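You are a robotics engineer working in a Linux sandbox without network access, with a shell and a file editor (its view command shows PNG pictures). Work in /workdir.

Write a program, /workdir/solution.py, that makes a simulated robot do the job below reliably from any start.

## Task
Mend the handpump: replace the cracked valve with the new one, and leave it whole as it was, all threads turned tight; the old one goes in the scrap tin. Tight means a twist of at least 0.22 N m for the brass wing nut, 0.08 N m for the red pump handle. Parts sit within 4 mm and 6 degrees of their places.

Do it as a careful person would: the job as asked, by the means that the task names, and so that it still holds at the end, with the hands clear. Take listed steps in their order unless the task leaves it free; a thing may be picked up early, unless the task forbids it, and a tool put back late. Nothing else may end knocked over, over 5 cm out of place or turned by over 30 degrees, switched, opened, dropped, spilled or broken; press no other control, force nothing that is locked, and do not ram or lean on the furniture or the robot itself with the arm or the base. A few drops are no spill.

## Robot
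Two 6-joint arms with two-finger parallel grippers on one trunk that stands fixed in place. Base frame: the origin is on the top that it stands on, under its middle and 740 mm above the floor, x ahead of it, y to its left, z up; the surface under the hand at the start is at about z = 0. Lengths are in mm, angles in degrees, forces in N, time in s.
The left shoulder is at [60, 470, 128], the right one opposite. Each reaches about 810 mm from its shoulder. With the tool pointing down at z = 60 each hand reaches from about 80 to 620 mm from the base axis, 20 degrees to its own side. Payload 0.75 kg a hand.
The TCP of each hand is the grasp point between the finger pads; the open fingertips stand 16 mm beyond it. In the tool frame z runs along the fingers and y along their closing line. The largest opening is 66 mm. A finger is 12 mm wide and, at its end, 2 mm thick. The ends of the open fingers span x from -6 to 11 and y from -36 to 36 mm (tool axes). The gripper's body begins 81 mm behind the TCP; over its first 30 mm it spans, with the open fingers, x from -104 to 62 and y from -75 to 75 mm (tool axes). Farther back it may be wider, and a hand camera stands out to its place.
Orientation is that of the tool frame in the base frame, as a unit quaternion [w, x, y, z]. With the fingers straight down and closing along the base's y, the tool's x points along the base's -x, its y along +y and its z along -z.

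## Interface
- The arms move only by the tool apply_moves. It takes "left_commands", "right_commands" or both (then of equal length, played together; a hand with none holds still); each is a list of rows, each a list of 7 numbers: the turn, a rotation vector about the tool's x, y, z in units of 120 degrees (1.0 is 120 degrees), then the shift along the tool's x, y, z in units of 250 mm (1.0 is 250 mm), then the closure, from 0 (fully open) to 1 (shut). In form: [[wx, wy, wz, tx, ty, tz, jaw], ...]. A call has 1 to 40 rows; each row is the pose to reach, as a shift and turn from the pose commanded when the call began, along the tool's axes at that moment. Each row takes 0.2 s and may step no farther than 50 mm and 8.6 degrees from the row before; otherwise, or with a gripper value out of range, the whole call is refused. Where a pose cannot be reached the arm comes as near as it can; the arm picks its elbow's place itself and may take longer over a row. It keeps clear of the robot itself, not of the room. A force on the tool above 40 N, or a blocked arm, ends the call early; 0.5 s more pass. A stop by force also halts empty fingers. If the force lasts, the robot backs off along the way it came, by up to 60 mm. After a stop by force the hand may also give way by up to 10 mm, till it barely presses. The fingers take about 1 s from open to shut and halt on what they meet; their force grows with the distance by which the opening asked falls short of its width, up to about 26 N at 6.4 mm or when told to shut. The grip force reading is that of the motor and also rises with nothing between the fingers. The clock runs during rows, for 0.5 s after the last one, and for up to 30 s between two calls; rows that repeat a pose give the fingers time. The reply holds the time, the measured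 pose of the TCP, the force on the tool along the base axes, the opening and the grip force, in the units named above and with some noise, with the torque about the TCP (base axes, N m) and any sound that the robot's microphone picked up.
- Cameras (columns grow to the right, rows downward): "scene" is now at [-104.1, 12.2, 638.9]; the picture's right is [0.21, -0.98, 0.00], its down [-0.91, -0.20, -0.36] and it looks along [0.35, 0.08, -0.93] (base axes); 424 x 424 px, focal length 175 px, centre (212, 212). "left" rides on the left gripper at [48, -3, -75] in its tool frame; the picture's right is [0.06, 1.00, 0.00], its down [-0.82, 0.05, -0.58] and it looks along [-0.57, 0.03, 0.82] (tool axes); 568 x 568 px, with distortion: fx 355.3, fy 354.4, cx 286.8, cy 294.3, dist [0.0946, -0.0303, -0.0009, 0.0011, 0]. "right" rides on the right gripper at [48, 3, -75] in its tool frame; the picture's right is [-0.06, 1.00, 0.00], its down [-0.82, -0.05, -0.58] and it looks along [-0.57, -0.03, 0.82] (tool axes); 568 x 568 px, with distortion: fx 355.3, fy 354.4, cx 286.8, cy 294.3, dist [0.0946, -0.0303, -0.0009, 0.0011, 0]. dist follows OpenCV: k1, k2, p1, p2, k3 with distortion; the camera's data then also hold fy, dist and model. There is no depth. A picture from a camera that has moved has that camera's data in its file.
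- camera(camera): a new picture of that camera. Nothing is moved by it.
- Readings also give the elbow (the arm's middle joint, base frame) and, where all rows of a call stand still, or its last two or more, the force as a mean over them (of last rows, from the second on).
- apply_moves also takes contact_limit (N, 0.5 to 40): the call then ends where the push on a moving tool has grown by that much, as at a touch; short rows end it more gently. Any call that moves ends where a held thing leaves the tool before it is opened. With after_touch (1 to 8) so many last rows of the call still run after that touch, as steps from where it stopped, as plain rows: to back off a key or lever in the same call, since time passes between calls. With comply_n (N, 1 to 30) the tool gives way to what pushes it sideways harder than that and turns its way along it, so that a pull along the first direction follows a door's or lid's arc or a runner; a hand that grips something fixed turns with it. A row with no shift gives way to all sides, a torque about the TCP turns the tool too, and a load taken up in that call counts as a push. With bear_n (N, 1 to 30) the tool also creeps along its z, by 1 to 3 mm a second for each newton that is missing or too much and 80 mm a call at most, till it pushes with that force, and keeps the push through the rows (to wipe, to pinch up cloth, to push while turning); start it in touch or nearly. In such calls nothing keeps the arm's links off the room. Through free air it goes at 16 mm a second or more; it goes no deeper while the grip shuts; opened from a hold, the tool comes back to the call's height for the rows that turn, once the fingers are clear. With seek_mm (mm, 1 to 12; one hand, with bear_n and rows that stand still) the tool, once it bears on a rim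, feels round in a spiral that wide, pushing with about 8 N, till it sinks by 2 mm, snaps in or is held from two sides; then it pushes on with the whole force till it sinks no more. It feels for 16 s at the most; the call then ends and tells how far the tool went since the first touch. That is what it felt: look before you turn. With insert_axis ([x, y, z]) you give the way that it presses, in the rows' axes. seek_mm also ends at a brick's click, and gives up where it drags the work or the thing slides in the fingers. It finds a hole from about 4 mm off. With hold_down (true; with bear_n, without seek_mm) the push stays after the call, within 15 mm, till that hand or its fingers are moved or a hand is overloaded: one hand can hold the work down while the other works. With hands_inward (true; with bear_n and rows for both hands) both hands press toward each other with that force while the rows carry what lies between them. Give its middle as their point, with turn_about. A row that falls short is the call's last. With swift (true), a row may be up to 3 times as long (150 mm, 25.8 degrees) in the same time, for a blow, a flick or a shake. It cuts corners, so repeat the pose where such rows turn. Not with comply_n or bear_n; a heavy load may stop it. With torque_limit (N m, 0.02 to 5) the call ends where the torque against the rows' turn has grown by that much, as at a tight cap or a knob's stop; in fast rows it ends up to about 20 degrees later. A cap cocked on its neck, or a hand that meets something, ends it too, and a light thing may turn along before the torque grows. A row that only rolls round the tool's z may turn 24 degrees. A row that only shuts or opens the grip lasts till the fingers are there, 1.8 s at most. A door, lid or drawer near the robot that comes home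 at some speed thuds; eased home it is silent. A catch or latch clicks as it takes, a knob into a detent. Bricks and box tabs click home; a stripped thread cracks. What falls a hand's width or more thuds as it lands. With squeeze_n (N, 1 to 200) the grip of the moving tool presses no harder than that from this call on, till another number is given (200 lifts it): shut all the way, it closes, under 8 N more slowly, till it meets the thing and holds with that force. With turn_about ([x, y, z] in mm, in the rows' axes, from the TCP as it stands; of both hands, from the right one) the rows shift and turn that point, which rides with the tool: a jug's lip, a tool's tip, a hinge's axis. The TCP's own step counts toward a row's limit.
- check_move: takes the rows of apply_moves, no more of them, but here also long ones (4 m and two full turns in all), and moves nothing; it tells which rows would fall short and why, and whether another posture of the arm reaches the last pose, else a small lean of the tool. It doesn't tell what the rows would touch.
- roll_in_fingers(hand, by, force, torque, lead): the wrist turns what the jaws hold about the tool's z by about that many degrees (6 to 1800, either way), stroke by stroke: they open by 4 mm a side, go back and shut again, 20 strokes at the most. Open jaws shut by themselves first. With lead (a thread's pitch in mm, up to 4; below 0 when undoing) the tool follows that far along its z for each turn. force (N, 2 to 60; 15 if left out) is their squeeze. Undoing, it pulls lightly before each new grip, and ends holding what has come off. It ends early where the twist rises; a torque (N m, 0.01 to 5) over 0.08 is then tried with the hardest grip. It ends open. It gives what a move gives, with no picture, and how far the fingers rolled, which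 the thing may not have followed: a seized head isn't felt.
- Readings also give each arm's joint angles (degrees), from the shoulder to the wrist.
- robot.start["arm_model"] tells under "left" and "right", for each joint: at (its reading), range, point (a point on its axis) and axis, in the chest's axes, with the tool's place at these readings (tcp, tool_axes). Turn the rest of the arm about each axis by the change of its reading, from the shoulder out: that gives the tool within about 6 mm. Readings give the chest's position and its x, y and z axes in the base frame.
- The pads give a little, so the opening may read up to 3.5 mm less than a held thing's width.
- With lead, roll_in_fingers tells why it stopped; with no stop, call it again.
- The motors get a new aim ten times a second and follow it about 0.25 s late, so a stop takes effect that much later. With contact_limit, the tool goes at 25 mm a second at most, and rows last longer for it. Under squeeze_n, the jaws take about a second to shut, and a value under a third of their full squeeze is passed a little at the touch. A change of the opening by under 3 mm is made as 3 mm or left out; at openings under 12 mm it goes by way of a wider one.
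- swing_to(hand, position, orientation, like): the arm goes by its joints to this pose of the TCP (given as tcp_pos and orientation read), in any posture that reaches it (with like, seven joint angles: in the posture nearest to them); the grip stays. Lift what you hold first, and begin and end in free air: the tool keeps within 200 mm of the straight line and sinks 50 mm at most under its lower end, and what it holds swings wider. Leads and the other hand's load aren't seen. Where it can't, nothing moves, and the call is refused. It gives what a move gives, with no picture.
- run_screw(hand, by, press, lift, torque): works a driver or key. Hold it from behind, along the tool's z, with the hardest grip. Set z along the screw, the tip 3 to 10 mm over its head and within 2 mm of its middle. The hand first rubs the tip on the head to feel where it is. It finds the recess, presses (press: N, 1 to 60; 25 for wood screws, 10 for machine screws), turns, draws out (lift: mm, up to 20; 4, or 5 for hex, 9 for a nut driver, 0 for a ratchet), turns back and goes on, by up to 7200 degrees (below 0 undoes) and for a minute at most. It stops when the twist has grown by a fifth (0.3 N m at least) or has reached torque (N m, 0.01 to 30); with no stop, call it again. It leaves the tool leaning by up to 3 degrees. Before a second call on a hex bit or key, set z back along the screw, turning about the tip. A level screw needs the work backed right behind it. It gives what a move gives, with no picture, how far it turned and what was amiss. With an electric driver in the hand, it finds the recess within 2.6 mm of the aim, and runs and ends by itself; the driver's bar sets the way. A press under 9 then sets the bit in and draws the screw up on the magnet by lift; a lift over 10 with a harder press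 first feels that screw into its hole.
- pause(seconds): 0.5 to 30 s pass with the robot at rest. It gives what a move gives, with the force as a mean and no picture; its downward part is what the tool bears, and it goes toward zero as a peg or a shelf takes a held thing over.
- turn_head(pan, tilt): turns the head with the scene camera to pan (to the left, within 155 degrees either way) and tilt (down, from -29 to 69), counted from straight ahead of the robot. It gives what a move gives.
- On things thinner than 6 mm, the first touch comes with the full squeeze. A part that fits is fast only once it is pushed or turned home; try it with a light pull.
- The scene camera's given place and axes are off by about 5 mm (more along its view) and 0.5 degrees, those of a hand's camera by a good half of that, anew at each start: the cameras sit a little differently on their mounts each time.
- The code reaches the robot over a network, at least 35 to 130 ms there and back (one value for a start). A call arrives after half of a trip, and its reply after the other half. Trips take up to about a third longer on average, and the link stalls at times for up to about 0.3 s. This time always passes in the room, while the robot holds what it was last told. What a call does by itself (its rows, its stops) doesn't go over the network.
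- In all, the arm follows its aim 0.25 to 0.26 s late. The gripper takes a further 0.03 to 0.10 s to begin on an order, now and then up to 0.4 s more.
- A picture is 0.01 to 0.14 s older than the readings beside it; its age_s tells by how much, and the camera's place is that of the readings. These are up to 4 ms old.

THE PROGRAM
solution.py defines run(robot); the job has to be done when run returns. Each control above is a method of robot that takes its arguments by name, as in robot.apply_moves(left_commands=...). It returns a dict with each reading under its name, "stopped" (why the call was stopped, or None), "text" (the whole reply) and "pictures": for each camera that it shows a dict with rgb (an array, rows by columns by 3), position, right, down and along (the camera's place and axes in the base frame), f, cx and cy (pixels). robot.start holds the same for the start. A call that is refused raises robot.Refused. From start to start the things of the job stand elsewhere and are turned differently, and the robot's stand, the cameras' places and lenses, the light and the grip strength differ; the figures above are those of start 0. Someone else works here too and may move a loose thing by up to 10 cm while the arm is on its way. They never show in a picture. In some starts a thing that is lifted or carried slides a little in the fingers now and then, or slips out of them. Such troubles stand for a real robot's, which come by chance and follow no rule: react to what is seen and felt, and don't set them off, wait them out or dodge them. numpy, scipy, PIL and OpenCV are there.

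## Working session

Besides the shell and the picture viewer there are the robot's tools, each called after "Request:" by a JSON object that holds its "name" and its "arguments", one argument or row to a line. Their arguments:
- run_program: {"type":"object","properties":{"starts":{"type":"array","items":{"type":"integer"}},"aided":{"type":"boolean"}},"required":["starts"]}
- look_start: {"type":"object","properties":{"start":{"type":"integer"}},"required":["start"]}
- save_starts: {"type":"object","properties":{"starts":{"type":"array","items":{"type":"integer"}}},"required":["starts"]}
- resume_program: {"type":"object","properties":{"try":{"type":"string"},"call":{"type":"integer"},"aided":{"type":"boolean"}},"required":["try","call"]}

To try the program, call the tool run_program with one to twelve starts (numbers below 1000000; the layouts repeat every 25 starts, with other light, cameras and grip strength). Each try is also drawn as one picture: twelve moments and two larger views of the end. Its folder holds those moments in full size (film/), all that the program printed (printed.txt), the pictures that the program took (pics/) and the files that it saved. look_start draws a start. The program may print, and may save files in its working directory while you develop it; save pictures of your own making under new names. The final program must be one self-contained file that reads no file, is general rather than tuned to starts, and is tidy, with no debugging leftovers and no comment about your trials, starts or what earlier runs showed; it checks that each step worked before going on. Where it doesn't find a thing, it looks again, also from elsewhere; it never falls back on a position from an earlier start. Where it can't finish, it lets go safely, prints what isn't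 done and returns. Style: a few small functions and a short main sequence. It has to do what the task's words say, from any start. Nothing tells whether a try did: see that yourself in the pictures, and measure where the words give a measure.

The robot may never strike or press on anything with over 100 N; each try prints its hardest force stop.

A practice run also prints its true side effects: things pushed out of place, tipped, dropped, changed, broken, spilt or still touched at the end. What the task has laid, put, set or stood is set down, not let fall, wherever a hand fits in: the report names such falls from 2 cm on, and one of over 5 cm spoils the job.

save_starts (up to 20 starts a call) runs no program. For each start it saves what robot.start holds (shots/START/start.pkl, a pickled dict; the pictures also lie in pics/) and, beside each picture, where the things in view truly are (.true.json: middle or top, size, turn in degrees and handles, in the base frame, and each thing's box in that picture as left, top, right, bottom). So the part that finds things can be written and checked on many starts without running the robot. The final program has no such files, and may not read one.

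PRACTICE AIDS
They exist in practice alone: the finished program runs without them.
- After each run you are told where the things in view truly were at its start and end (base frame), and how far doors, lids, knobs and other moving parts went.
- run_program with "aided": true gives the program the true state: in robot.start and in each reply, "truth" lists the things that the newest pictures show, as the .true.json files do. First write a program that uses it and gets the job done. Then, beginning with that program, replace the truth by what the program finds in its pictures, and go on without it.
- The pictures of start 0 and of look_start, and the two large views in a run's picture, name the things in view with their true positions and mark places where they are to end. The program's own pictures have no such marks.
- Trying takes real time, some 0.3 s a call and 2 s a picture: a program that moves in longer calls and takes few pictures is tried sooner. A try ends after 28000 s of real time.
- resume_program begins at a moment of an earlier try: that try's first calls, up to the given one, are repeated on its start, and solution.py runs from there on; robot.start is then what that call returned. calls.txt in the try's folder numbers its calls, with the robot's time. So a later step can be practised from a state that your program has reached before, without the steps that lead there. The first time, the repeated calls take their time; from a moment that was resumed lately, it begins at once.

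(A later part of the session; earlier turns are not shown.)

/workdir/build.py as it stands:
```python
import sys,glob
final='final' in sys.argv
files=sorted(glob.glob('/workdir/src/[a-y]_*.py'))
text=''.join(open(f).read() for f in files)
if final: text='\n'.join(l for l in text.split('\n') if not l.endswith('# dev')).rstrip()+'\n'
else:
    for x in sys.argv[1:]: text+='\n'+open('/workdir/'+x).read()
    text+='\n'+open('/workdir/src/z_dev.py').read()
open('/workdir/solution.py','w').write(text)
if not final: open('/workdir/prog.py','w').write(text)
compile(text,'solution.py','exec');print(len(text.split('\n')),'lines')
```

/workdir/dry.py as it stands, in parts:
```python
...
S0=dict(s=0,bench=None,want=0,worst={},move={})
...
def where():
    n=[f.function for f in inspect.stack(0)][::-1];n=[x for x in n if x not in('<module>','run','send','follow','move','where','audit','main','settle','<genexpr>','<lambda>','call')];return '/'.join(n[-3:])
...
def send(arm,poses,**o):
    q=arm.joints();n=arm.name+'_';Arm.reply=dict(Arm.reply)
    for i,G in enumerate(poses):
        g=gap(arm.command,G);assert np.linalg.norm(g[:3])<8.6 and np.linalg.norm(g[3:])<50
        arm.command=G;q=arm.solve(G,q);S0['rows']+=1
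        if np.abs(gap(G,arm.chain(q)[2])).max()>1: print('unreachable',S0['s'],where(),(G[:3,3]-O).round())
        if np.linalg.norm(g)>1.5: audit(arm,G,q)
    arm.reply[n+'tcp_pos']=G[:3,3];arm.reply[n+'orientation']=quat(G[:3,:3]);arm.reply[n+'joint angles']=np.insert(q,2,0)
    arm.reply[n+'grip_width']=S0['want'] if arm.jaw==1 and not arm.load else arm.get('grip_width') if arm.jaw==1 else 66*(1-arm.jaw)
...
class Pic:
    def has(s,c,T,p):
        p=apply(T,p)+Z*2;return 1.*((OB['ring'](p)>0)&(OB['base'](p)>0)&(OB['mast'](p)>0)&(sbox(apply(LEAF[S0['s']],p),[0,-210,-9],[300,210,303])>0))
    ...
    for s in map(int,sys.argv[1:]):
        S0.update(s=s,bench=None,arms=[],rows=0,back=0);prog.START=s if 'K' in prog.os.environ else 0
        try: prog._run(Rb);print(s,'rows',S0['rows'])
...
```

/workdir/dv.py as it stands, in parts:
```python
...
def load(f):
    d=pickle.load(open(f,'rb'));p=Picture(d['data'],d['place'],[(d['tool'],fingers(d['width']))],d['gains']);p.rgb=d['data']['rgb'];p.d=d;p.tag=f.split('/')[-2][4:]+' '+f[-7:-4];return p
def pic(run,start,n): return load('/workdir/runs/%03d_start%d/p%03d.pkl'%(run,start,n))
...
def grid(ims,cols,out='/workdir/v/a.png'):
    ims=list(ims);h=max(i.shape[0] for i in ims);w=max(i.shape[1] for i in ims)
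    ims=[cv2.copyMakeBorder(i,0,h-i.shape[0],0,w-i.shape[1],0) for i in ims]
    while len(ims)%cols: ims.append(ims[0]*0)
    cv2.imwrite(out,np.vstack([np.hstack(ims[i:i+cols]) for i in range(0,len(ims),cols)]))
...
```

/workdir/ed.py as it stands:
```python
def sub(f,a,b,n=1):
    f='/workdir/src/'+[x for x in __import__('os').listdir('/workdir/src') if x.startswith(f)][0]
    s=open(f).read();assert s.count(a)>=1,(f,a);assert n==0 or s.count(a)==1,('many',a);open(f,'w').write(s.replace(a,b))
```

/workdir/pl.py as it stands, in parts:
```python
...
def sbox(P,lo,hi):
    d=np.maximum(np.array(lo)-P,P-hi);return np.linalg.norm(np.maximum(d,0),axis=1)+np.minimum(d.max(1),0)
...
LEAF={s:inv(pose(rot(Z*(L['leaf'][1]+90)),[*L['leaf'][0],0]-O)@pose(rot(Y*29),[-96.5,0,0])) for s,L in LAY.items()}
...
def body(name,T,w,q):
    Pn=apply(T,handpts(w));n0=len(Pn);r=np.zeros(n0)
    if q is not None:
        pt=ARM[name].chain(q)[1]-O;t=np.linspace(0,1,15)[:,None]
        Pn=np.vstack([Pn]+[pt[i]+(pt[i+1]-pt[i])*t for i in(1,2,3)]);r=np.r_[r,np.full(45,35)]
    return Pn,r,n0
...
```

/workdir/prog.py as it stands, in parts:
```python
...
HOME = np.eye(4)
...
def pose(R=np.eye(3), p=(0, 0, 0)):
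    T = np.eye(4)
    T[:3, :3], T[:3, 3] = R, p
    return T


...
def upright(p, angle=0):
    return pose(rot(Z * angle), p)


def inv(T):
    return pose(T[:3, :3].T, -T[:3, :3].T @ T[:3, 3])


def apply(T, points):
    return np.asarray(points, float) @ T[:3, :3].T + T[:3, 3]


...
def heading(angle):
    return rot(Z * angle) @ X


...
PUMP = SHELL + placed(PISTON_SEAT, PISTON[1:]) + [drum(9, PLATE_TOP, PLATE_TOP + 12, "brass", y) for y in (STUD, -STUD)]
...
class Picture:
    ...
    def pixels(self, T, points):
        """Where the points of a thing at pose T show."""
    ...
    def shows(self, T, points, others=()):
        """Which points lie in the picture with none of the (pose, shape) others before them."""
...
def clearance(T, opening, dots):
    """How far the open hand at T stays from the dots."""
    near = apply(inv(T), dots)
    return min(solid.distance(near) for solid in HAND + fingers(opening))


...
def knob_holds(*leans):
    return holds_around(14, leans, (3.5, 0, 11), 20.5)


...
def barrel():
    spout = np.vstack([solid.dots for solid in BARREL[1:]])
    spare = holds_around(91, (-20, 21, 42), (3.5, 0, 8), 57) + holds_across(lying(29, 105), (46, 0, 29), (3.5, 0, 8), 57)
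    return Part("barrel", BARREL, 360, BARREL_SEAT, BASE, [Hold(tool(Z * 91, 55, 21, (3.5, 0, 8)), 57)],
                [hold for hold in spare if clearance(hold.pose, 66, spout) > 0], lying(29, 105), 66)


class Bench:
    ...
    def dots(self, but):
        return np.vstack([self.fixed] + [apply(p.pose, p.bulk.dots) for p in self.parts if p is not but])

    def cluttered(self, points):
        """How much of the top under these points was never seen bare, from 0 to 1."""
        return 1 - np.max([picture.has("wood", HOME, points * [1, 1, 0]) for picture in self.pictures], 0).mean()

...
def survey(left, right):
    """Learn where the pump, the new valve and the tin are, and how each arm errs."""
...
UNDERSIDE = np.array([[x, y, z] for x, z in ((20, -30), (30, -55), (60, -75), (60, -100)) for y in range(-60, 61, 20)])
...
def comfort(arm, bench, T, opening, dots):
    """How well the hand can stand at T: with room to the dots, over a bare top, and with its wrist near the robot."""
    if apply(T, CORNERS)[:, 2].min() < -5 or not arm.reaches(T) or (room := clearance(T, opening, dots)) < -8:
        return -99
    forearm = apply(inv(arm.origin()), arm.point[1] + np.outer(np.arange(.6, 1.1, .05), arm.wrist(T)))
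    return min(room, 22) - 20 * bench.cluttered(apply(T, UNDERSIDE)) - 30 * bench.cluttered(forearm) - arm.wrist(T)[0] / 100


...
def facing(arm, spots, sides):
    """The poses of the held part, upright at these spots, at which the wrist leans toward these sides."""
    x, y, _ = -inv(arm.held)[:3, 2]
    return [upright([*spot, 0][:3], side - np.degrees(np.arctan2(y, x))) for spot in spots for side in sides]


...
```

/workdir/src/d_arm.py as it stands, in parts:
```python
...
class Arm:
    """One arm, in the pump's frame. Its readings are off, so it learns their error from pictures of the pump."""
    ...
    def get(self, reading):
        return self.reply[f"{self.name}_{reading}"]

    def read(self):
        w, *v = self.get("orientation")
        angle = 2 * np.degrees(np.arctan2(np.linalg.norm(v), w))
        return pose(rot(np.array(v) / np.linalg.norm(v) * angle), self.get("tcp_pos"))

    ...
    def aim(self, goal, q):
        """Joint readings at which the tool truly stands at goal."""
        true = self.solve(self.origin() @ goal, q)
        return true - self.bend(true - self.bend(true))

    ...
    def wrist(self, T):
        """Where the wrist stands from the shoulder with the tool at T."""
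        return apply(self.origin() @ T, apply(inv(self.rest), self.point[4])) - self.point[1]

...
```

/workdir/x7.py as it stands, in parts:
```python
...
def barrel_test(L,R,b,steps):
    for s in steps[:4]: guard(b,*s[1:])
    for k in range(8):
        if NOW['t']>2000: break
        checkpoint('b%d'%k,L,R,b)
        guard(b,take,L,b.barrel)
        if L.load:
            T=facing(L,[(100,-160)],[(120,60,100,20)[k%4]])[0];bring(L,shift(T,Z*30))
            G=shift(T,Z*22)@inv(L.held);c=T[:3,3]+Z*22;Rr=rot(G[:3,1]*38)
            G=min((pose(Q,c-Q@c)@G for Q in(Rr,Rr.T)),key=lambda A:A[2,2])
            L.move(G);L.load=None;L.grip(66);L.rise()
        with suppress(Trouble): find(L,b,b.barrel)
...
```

```bash
cd /workdir && python3 - <<'E'
from ed import sub
sub('g','''    return min(room, 22) - 20 * bench.cluttered(apply(T, UNDERSIDE)) - 30 * bench.cluttered(forearm) - arm.wrist(T)[0] / 100
''','''    under_forearm = bench.cluttered(np.vstack([forearm + 60 * heading(a) for a in (0, 90, 180, 270)]))
    return min(room, 22) - 20 * bench.cluttered(apply(T, UNDERSIDE)) - 40 * under_forearm - arm.wrist(T)[0] / 100
''')
s=open('x7.py').read()
s=s.replace("G=min((pose(Q","G=max((pose(Q").replace("facing(L,[(100,-160)],[(120,60,100,20)[k%4]])","facing(L,[(110,-150)],[(120,30,70,0)[k%4]])")
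open('x7.py','w').write(s)
s=open('dry.py').read()
s=s.replace("prog.START=s if 'K' in prog.os.environ else 0","prog.START=s if 'K' in prog.os.environ else 99").replace("print('unreachable'","S0.get('un')==where() or S0.update(un=where()) or print('unreachable'")
open('dry.py','w').write(s)
E
python3 build.py x7.py && (K=1 LIM=4 timeout 500 python3 dry.py 17  > v/tp1.txt 2>&1;  LIM=2 V='nut|valve' timeout 500 python3 dry.py 10 5 >> v/tp1.txt 2>&1 & LIM=2 V='nut|valve' timeout 500 python3 dry.py 17 23 20 > v/tp2.txt 2>&1 ; wait; cut -c1-120 v/tp1.txt; cut -c1-120 v/tp2.txt)
```

```text
1446 lines
unreachable 17 barrel_test/fol [ 94. -64.   4.]
17 rows 2778
l set_down/lower/fol left wing nut | leaf 1 s17 [39, 141, 20] 
l put/set_down/fol left wing nut | leaf -2 s17 [39, 141, 28] 
r stroke/turn_nut/fol right wing nut | piston -1 s17 [4, -59, 178] 
r unscrew/face_nut/fol right wing nut | piston 3 s17 [11, -58, 184] 
l barrel_test/fol barrel | limit -12502 s17 [35, 58, -165] [56, 166, 12, 145, 124, 4344]
l barrel_test/fol barrel | studs -3 s17 [99, -101, 106] 
l barrel_test/rise/fol  | barrel -6 s17 [103, -89, 115] 
l barrel_test/rise/fol  | limit -12372 s17 [14, 64, 262] [52, 21, 133, 118, 129, 4301]
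l barrel_test/fol barrel | leaf -53 s17 [131, -93, 101] 
l barrel_test/rise/fol  | leaf -51 s17 [163, -119, 115] 
l look_out/travel/fol  | limit -12364 s17 [13, 69, 262] [49, 20, 130, 111, 128, 4298]
l pick_up/travel/fol barrel | limit -5811 s17 [-2, 154, 262] [75, -20, 104, -1, 97, 2114]
l close_on/close_on/fol barrel | limit -5766 s17 [0, 0, 150] [72, 1, 107, 19, 61, 2099]
l travel/rise/fol barrel | limit -5790 s17 [0, 0, 278] [72, -1, 85, 17, 84, 2107]
l bring/travel/fol barrel | limit -5994 s17 [110, -150, 130] [73, 30, 68, -5, 62, 2175]
l rest/travel/fol  | limit -12272 s17 [-2, 197, 268] [71, -28, 109, -1, 100, 4267]
10 place left wing nut 10 ([ 40. 135.   0.] yaw 90.0 tilt 0.0) p[ 40.  140.8  20.5] side 90 lean 48
10 place right wing nut 10 ([ 320. -150.    0.] yaw 86.0 tilt 0.0) p[ 320.  -155.8   20.5] side -90 lean 48
10 take cracked valve left -24 0 p[ 1.9  0.  55.4] side -0 lean 27
10 place cracked valve -28 ([ 215. -130.    0.] yaw 135.0 tilt 0.0) p[ 213.7 -128.7   25.4] side 135 lean 27
10 take cracked valve right 18 0 p[ 217.7 -133.9   24.5] side -55 lean 42
10 place cracked valve 5 ([ -85. -236.    4.] yaw -180.0 tilt 0.0) p[ -80.3 -236.8   28.5] side -10 lean 42
10 take new valve left 6 0 p[-27.1 114.6  25.4] side 60 lean 27
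10 take left wing nut left 21 0 p[ 40.  140.8  20.5] side 90 lean 48
10 take right wing nut right 18 0 p[ 319.6 -155.8   20.5] side -94 lean 48
10 rows 3622
5 place left wing nut 16 ([ 40. 135.   0.] yaw 100.0 tilt 0.0) p[ 39.  140.7  20.5] side 100 lean 48
5 place right wing nut 10 ([ 320. -150.    0.] yaw 86.0 tilt 0.0) p[ 320.  -155.8   20.5] side -90 lean 48
5 take cracked valve left -26 0 p[ 1.9  0.  55.4] side -0 lean 27
5 place cracked valve -25 ([ 215. -130.    0.] yaw 135.0 tilt 0.0) p[ 213.7 -128.7   25.4] side 135 lean 27
5 take cracked valve right 18 0 p[ 217.7 -133.9   24.5] side -55 lean 42
5 place cracked valve 4 ([ -81. -227.    4.] yaw -160.0 tilt 0.0) p[ -76.3 -226.2   28.5] side 10 lean 42
5 take new valve left 21 24 p[-118.9  151.4   24.5] side 30 lean 42
5 place new valve 10 ([-10. 165.   0.] yaw 60.0 tilt 0.0) p[-10.  169.8  24.5] side 90 lean 42
5 take new valve left 17 0 p[-10.  166.9  25.4] side 90 lean 27
5 take left wing nut left 18 0 p[ 39.  140.8  20.5] side 100 lean 48
5 take right wing nut right 18 0 p[ 319.6 -155.8   20.5] side -94 lean 48
5 rows 3706
r stroke/turn_nut/fol right wing nut | piston -1 s10 [4, -59, 178] 
l close_on/close_on/fol cracked valve | base -3 s5 [2, 0, 55] 
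l bring/travel/fol cracked valve | leaf -15 s10 [214, -129, 162] 
l put/set_down/fol cracked valve | leaf -4 s10 [214, -129, 39] 
l set_down/lower/fol cracked valve | leaf -6 s10 [214, -129, 25] 
l travel/rise/fol  | leaf -16 s10 [214, -129, 157] 
r scrap/set_down/fol cracked valve | scrap tin -0 s10 [-80, -237, 35] 
r set_down/lower/fol cracked valve | scrap tin 0 s5 [-76, -226, 25] 
l travel/rise/fol new valve | base 1 s10 [-27, 115, 34] 
l insert/lower/fol new valve | base -3 s10 [2, 0, 55] 
r fit_nut/start_nut/fol right wing nut | piston 1 s5 [6, -60, 185] 
r close_on/close_on/fol right wing nut | piston -0 s10 [4, -59, 173] 
l bring/travel/fol cracked valve | barrel 1 s5 [214, -129, 45] 
l put/set_down/fol cracked valve | barrel -1 s5 [214, -129, 33] 
l set_down/lower/fol cracked valve | barrel -1 s5 [214, -129, 25] 
17 place left wing nut 7 ([ 40. 135.   0.] yaw 100.0 tilt 0.0) p[ 39.  140.7  20.5] side 100 lean 48
17 place right wing nut 10 ([ 320. -150.    0.] yaw 86.0 tilt 0.0) p[ 320.  -155.8   20.5] side -90 lean 48
17 take cracked valve left -18 0 p[ 1.9  0.  55.4] side -0 lean 27
17 place cracked valve -19 ([ 215. -130.    0.] yaw 135.0 tilt 0.0) p[ 213.7 -128.7   25.4] side 135 lean 27
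17 take cracked valve right 18 0 p[ 217.7 -133.9   24.5] side -55 lean 42
17 place cracked valve -1 ([-121. -266.    4.] yaw -170.0 tilt 0.0) p[-116.2 -266.    28.5] side 0 lean 42
17 take new valve left 14 0 p[-43.2 190.6  25.4] side 20 lean 27
17 take left wing nut left 17 0 p[ 39.  140.8  20.5] side 100 lean 48
17 take right wing nut right 18 0 p[ 319.6 -155.8   20.5] side -94 lean 48
17 rows 3614
23 place left wing nut 20 ([ 40. 135.   0.] yaw 100.0 tilt 0.0) p[ 39.  140.7  20.5] side 100 lean 48
23 place right wing nut 10 ([ 320. -150.    0.] yaw 86.0 tilt 0.0) p[ 320.  -155.8   20.5] side -90 lean 48
23 take cracked valve left -10 0 p[ 1.9  0.  55.4] side -0 lean 27
23 place cracked valve -17 ([ 215. -130.    0.] yaw 135.0 tilt 0.0) p[ 213.7 -128.7   25.4] side 135 lean 27
23 take cracked valve right 18 0 p[ 217.7 -133.9   24.5] side -55 lean 42
23 place cracked valve 4 ([  11. -338.    4.] yaw 130.0 tilt 0.0) p[  13.4 -342.1   28.5] side -60 lean 42
23 take new valve left 21 36 p[-118.4  106.5   23.1] side 50 lean 56
23 place new valve 6 ([ 20. 210.   0.] yaw -0.0 tilt 0.0) p[ 24.6 215.5  23.1] side 50 lean 56
23 take new valve left 20 0 p[ 21.4 211.2  25.4] side 40 lean 27
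23 take left wing nut left 21 0 p[ 39.  140.8  20.5] side 100 lean 48
23 take right wing nut right 18 0 p[ 319.6 -155.8   20.5] side -94 lean 48
23 rows 3715
20 place left wing nut 9 ([-70. 150.   0.] yaw 50.0 tilt 0.0) p[-66.3 154.5  20.5] side 50 lean 48
20 place right wing nut 10 ([ 320. -150.    0.] yaw 86.0 tilt 0.0) p[ 320.  -155.8   20.5] side -90 lean 48
20 take cracked valve left -9 0 p[ 1.9  0.  55.4] side -0 lean 27
20 place cracked valve -15 ([ 215. -130.    0.] yaw 135.0 tilt 0.0) p[ 213.7 -128.7   25.4] side 135 lean 27
20 take cracked valve right 18 0 p[ 217.7 -133.9   24.5] side -55 lean 42
20 place cracked valve 1 ([-110. -224.    4.] yaw -170.0 tilt 0.0) p[-105.2 -224.    28.5] side 0 lean 42
20 take new valve left 21 0 p[ 11.4 182.8  25.4] side 110 lean 27
20 take left wing nut left 16 0 p[-66.3 154.5  20.5] side 50 lean 48
20 take right wing nut right 18 0 p[ 319.6 -155.8   20.5] side -94 lean 48
20 rows 3628
l set_down/lower/fol left wing nut | leaf 1 s17 [39, 141, 20] 
l put/set_down/fol left wing nut | leaf -2 s17 [39, 141, 28] 
r stroke/turn_nut/fol right wing nut | piston -1 s17 [4, -59, 178] 
l close_on/close_on/fol cracked valve | base -3 s20 [2, 0, 55] 
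l bring/travel/fol cracked valve | barrel 1 s17 [214, -129, 45] 
l put/set_down/fol cracked valve | barrel -1 s20 [214, -129, 33] 
l set_down/lower/fol cracked valve | barrel -1 s17 [214, -129, 25] 
r scrap/set_down/fol cracked valve | scrap tin -0 s17 [-116, -266, 35] 
r set_down/lower/fol cracked valve | scrap tin 0 s17 [-116, -266, 25] 
l insert/lower/fol new valve | base -3 s20 [2, 0, 55] 
l close_on/close_on/fol left wing nut | leaf -5 s17 [39, 141, 20] 
r fit_nut/start_nut/fol right wing nut | piston 1 s17 [6, -60, 185] 
r close_on/close_on/fol right wing nut | piston -0 s17 [4, -59, 173] 
```

```bash
cd /workdir && python3 - <<'E'
from ed import sub
sub('g','if score > -40 and hand','if score > -90 and hand')
E
python3 build.py x7.py; ls runs | grep 030; cat > t_sc.py <<'E'
from dry import *
import pickle
for s in (10,5,1,13):
    S0.update(s=s,bench=None,arms=[],rows=0)
    L,R=Arm(Rb,'left'),Arm(Rb,'right');b=prog.survey(L,R);ideal=b.pictures
    real=pickle.load(open('runs/030_start%d/ck_0.pk'%s,'rb'))[2].pictures
    b.nuts['left'].pose=upright([40,135,0],100);b.nuts['right'].pose=upright([300,-250,0],-90);b.piston.pose=upright([270,-380,0],25)
    L.load=b.old;L.held=inv(knob_holds(27)[0].pose)
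    for bar in ((45,-150),(60,-170)):
      b.barrel.pose=upright([*bar,0],-35);dots=b.dots(b.old);out=[]
      for spot in((195,-158),(215,-130),(180,-140),(165,-120)):
        for side in(135,145,150):
            T=facing(L,[spot],[side])[0];G=T@inv(L.held)
            b.pictures=real;c=comfort(L,b,G,40,dots)
            Pn,r,n0=body('left',G,40,L.aim(G,np.array([50.,-10,110,0,70,-70])))
            out.append('%.0f/%.0f/%.0f'%(c,clearance(G,40,dots),(sbox(apply(LEAF[s],Pn),[0,-210,0],[40,210,303])-r).min()))
        out.append('c%.1f |'%b.cluttered(apply(T,1.2*b.old.bulk.dots)))
      print(s,bar,*out)
E
python3 t_sc.py
```

```text
1446 lines
030_start0
030_start10
030_start13
030_start2
030_start21
030_start3
030_start5
030_start9
10 (45, -150) 15/18/26 20/28/28 17/20/27 c0.0 | 20/32/-6 19/32/11 19/39/19 c0.0 | 4/6/16 7/10/7 14/16/10 c0.0 | -2/2/-3 -5/-2/-9 -3/-0/-6 c0.0 |
10 (60, -170) 3/5/26 7/9/28 13/16/27 c0.0 | 20/34/-6 19/23/11 19/22/19 c0.0 | -1/2/16 -6/-2/7 -3/-0/10 c0.0 | 1/6/-3 -5/-3/-9 -8/-6/-6 c0.0 |
5 (45, -150) 12/18/45 17/28/48 15/20/49 c0.0 | 12/32/13 14/32/30 15/39/27 c0.0 | 0/6/30 4/10/30 10/16/32 c0.0 | -5/2/9 -9/-2/10 -7/-0/12 c0.0 |
5 (60, -170) -0/5/45 4/9/48 10/16/49 c0.0 | 12/34/13 14/23/30 15/22/27 c0.0 | -4/2/30 -8/-2/30 -7/-0/32 c0.0 | -2/6/9 -9/-3/10 -12/-6/12 c0.0 |Traceback (most recent call last):
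  File "/workdir/t_sc.py", line 6, in <module>
    real=pickle.load(open('runs/030_start%d/ck_0.pk'%s,'rb'))[2].pictures
                     ~~~~^^^^^^^^^^^^^^^^^^^^^^^^^^^^^^^^^^^
FileNotFoundError: [Errno 2] No such file or directory: 'runs/030_start1/ck_0.pk'
```

```bash
cd /workdir && for s in 0 10 13 2 21 3 5 9; do ./lg 30 $s "place " 100 | cut -d' ' -f3- | tr '\n' ';' | sed -E 's/place //g; s/ yaw [-0-9.]+ t[0-9.]+//g; s/p\[[^]]*\]//g' | cut -c1-400; echo; done; cat > t_cl.py <<'E'
from dry import *
import pickle
ims=[]
for s in (10,5,13,2):
    b=pickle.load(open('runs/030_start%d/ck_0.pk'%s,'rb'))[2]
    xs,ys=np.meshgrid(np.arange(400,-250,-2.),np.arange(400,-520,-2.),indexing='ij');pts=np.stack([xs,ys,0*xs],-1)
    m=np.max([[p.has('wood',HOME,row) for row in pts] for p in b.pictures],0)
    im=np.uint8(np.dstack([m]*3)*255).copy()
    c=apply(inv(LEAF[s]),[[0,-210,0],[0,210,0],[0,210,303],[0,-210,303]])
    cv2.polylines(im,[np.int32([[(400-y)/2,(400-x)/2] for x,y,z in c])],True,(0,0,255),1);ims.append(im)
cv2.imwrite('v/a.png',np.vstack([np.hstack(ims[:2]),np.hstack(ims[2:])]))
E
python3 t_cl.py
```

```text
left nut ([-130. 150. 0.]) 0.0  side 20 lean 48;right nut ([300. -250. 0.]) 0.0  side -90 lean 47;piston ([270. -380. 0.]) 0.0  side -65 lean 55;barrel ([45. -150. 0.]) 8.34465e-07  side 20 lean;cracked valve ([195. -158. 0.]) 0.0  side 145 le;

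left nut ([-150. 170. 0.]) 0.0  side 10 lean 47;right nut ([300. -250. 0.]) 0.0  side -90 lean 48;piston ([270. -380. 0.]) 0.0  side -65 lean 56;barrel ([45. -150. 0.]) 1.9609928e-05  side 20 le;cracked valve ([195. -158. 0.]) 0.0  side 145 le;

left nut ([-130. 130. 0.]) 0.0  side 40 lean 47;right nut ([300. -250. 0.]) 0.0  side -90 lean 49;piston ([270. -380. 0.]) 0.0  side -65 lean 55;barrel ([45. -150. 0.]) 3.7550926e-06  side 20 le;cracked valve ([195. -158. 0.]) 0.0  side 145 le;new valve ([10. 150. 0.]) 0.0  side 85 lean 42;

left nut ([-70. 230. 0.]) 0.0  side -20 lean 48;right nut ([300. -250. 0.]) 0.0  side -90 lean 48;piston ([270. -380. 0.]) 0.0  side -65 lean 56;barrel ([45. -150. 0.]) 0.0  side 20 lean 21;cracked valve ([195. -158. 0.]) 0.0  side 145 le;new valve ([10. 150. 0.]) 0.0  side 100 lean 42;

left nut ([-150. 170. 0.]) 0.0  side 30 lean 47;right nut ([300. -250. 0.]) 0.0  side -90 lean 47;piston ([270. -380. 0.]) 0.0  side -65 lean 54;barrel ([45. -150. 0.]) 6.556511e-07  side 20 lea;cracked valve ([195. -158. 0.]) 0.0  side 145 lea;

left nut ([-130. 130. 0.]) 0.0  side 30 lean 48;

left nut ([-70. 230. 0.]) 0.0  side -20 lean 48;

left nut ([-70. 150. 0.]) 0.0  side 40 lean 48;right nut ([300. -250. 0.]) 0.0  side -90 lean 48;piston ([270. -380. 0.]) 0.0  side -65 lean 56;barrel ([45. -150. 0.]) 6.0856342e-05  side 20 l;cracked valve ([195. -158. 0.]) 0.0  side 145 le;
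```

View /workdir/v/a.png

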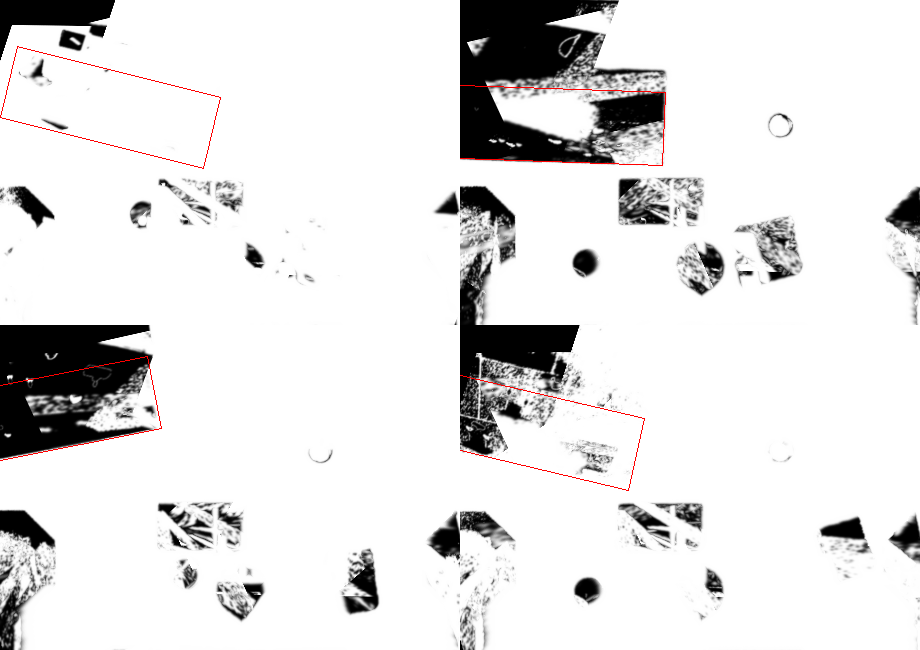

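```bash
cd /workdir && cat dv.py | head -40; ./lg 30 10 "PIC|calibrated" 60 | head -26 | awk '{printf "%s %s %s; ", $3,$4,$5}'; python3 dv.py 0.45 5 30 10:9-13 2:9-13 5:9-13
```

```text
# offline helpers
from prog import *
import prog,pickle,glob,os
prog.LOG[0]=open('/dev/null','w')
def load(f):
    d=pickle.load(open(f,'rb'));p=Picture(d['data'],d['place'],[(d['tool'],fingers(d['width']))],d['gains']);p.rgb=d['data']['rgb'];p.d=d;p.tag=f.split('/')[-2][4:]+' '+f[-7:-4];return p
def pic(run,start,n): return load('/workdir/runs/%03d_start%d/p%03d.pkl'%(run,start,n))
def draw(p,items=(),k=1.,flip=True,crop=None,text=None):
    im=cv2.resize(p.rgb[:,:,::-1],None,fx=k,fy=k,interpolation=cv2.INTER_CUBIC if k>1 else cv2.INTER_AREA)
    for n,(T,shape) in enumerate(items):
        Q,_,_=p.outline(T,shape,[it for j,it in enumerate(items) if j!=n],step=5/k)
        for u in p.pixels(T,Q): cv2.circle(im,tuple((((u+.5)*k-.5)*16).astype(int)),12,[(255,0,255),(255,255,0),(0,255,255)][n%3],-1,cv2.LINE_AA,4)
    if crop is not None:
        c,h=crop;c=(np.array(c)*k).astype(int);h=int(round(h*k));im=cv2.copyMakeBorder(im,h,h,h,h,0);c=c.clip(0,len(im)-2*h);im=im[c[1]:c[1]+2*h,c[0]:c[0]+2*h]
    im=np.ascontiguousarray(im[::-1,::-1] if flip else im);cv2.putText(im,p.tag if text is None else text,(4,16),0,.5,(0,255,255),1);return im
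def zoom(p,point,mm,items=(),size=320,text=None):
    d=np.linalg.norm(p.place[:3,3]-point);k=size/(mm*355/d);return draw(p,items,k,crop=(p.pixels(HOME,[point])[0],size/2/k),text=text)
def grid(ims,cols,out='/workdir/v/a.png'):
    ims=list(ims);h=max(i.shape[0] for i in ims);w=max(i.shape[1] for i in ims)
    ims=[cv2.copyMakeBorder(i,0,h-i.shape[0],0,w-i.shape[1],0) for i in ims]
    while len(ims)%cols: ims.append(ims[0]*0)
    cv2.imwrite(out,np.vstack([np.hstack(ims[i:i+cols]) for i in range(0,len(ims),cols)]))
def seen(run,start,call,what):
    import re
    L=open('/workdir/runs/%03d_start%d/log.txt'%(run,start)).read().split('\n')
    i=[k for k,l in enumerate(L) if ' see ' in l and what in l and int(l.split()[1][1:])>=call][0]
    n=int([l for l in L[:i] if ' PIC ' in l][-1].split()[3]);m=re.search(r'\(\[(.*?)\] yaw (\S+)',L[i])
    return pic(run,start,n),upright([float(v) for v in m.group(1).split()],float(m.group(2)))
if __name__=='__main__':
    import sys
    a=sys.argv[1:];k=float(a[0]);cols=int(a[1]);run=int(a[2]);ims=[]
    for x in a[3:]:
        if ':' in x: s,x=x.split(':')
        lo,_,hi=x.partition('-');ims+=[draw(pic(run,int(s),n),k=k) for n in range(int(lo),int(hi or lo)+1)]
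    grid(ims,cols)
PIC 1 left; PIC 2 left; PIC 3 left; PIC 4 left; PIC 5 left; PIC 6 left; PIC 7 left; PIC 8 left; calibrated left 7; PIC 9 left; PIC 10 left; PIC 11 left; PIC 12 left; PIC 13 left; PIC 14 left; PIC 15 right; PIC 16 right; PIC 17 right; PIC 18 right; PIC 19 right; PIC 20 right; calibrated right 6; PIC 21 right; PIC 22 right; PIC 23 right; PIC 24 right; 
```

View /workdir/v/a.png

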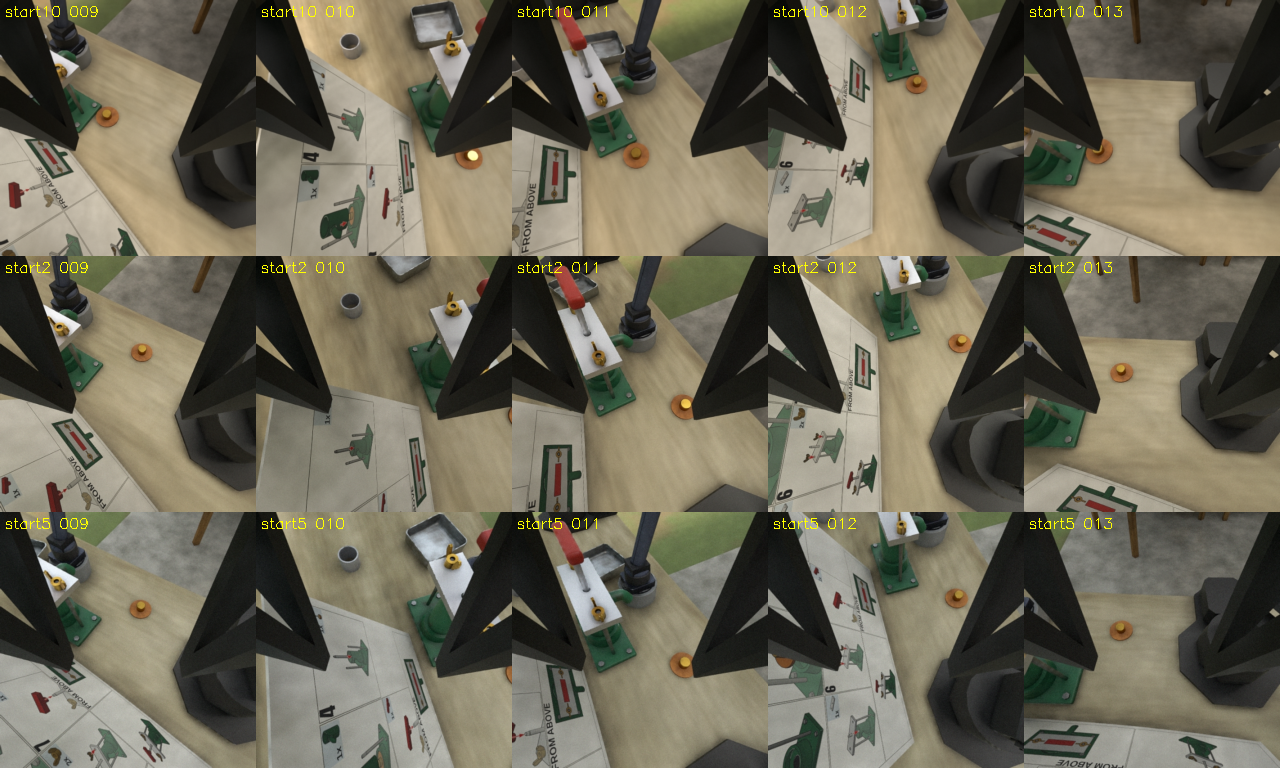

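```bash
cd /workdir && cat > t_cl2.py <<'E'
from dv import *
from pl import LEAF
for s in (0,10,13,2,21,3,5,9):
    L=[];W=[]
    lp=apply(inv(LEAF[s]),[[0,y,z] for y in range(-190,191,15) for z in range(10,200,15)])
    wp=np.array([[x,y,0] for x in range(-140,-50,15) for y in range(110,260,15)]+[[x,y,0] for x in range(90,260,15) for y in range(-190,-90,15)]+[[x,y,0] for x in range(200,330,15) for y in range(-420,-290,15)],float)
    for n in [*range(9,15),*range(21,26)]:
        p=pic(30,s,n);hsv=cv2.cvtColor(cv2.GaussianBlur(p.smooth,(0,0),1.5)+3,cv2.COLOR_RGB2HSV)
        for pts,out in((lp,L),(wp,W)):
            ok=p.shows(HOME,pts,[(HOME,PUMP)])
            if ok.sum()>30: uv=p.pixels(HOME,pts[ok]).astype(int);out.append(np.percentile(hsv[uv[:,1],uv[:,0],1],[15,50,85]))
    print(s,'leaf',' '.join('%.0f/%.0f'%(100*a[1],100*a[2]) for a in L),' wood',' '.join('%.0f/%.0f'%(100*a[0],100*a[1]) for a in W))
E
python3 t_cl2.py
```

```text
0 leaf 15/28 15/19 14/15 15/15  wood 24/26 28/31 24/26 27/29 24/26 29/31 27/30 27/29 28/29 26/28 28/30
10 leaf 17/18 17/18 18/23 17/18 18/19 16/19 11/13 28/30  wood 27/29 16/34 28/29 16/30 28/29 35/36 29/30 29/30 29/31 25/27 29/30
13 leaf 13/26 12/15 12/13 12/14  wood 24/25 28/32 24/25 26/28 24/25 30/31 27/30 27/29 28/30 25/27 27/30
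2 leaf 16/17 15/16 17/24 15/16 16/17 14/15  wood 27/29 31/33 27/29 27/30 27/29 32/34 26/29 27/29 28/29 27/30 27/30
21 leaf 16/16 15/16 17/24 15/16 15/16 10/13  wood 27/28 30/32 27/27 28/30 27/28 31/33 26/29 26/28 28/29 26/27 27/29
3 leaf 16/17 15/17 16/16 16/23 14/15 13/14  wood 26/28 29/30 27/27 28/29 27/27 29/31 27/30 27/29 28/29 26/27 27/30
5 leaf 12/13 12/13 13/14 12/13 12/13 12/13 11/12  wood 25/27 26/29 25/27 11/26 25/27 28/29 26/29 26/28 27/28 27/29 26/28
9 leaf 12/14 12/13  wood 26/27 27/29 26/27 27/28 26/27 27/29 26/28 26/28 26/27 25/27 26/28
```

```bash
cd /workdir && python3 - <<'E'
from ed import sub
sub('c','"wood": (40, 18, .15, .5)','"wood": (40, 18, .22, .5)')
sub('c','''        masks["steel"] &= value > .35 * np.median(value)
        masks["wood"] |= data["rgb"].max(2) > 250
''','''        for name in ("steel", "wood"):
            masks[name] &= value > .35 * np.median(value)
''')
E
python3 build.py x7.py; cat > t_cl.py <<'E'
from dv import *
from pl import LEAF
ims=[]
for s in (0,10,13,2,21,3,5,9):
    ps=[pic(30,s,n) for n in [*range(9,15),*range(21,26)]]
    xs,ys=np.meshgrid(np.arange(400,-250,-3.),np.arange(400,-520,-3.),indexing='ij');pts=np.stack([xs,ys,0*xs],-1)
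    m=np.max([[p.has('wood',HOME,row) for row in pts] for p in ps],0)
    im=np.uint8(np.dstack([m]*3)*255).copy()
    c=apply(inv(LEAF[s]),[[0,-210,0],[0,210,0],[0,210,303],[0,-210,303]])
    cv2.polylines(im,[np.int32([[(400-y)/3,(400-x)/3] for x,y,z in c])],True,(0,0,255),1);ims.append(im)
grid(ims,4)
E
python3 t_cl.py
```

```text
1446 lines
```

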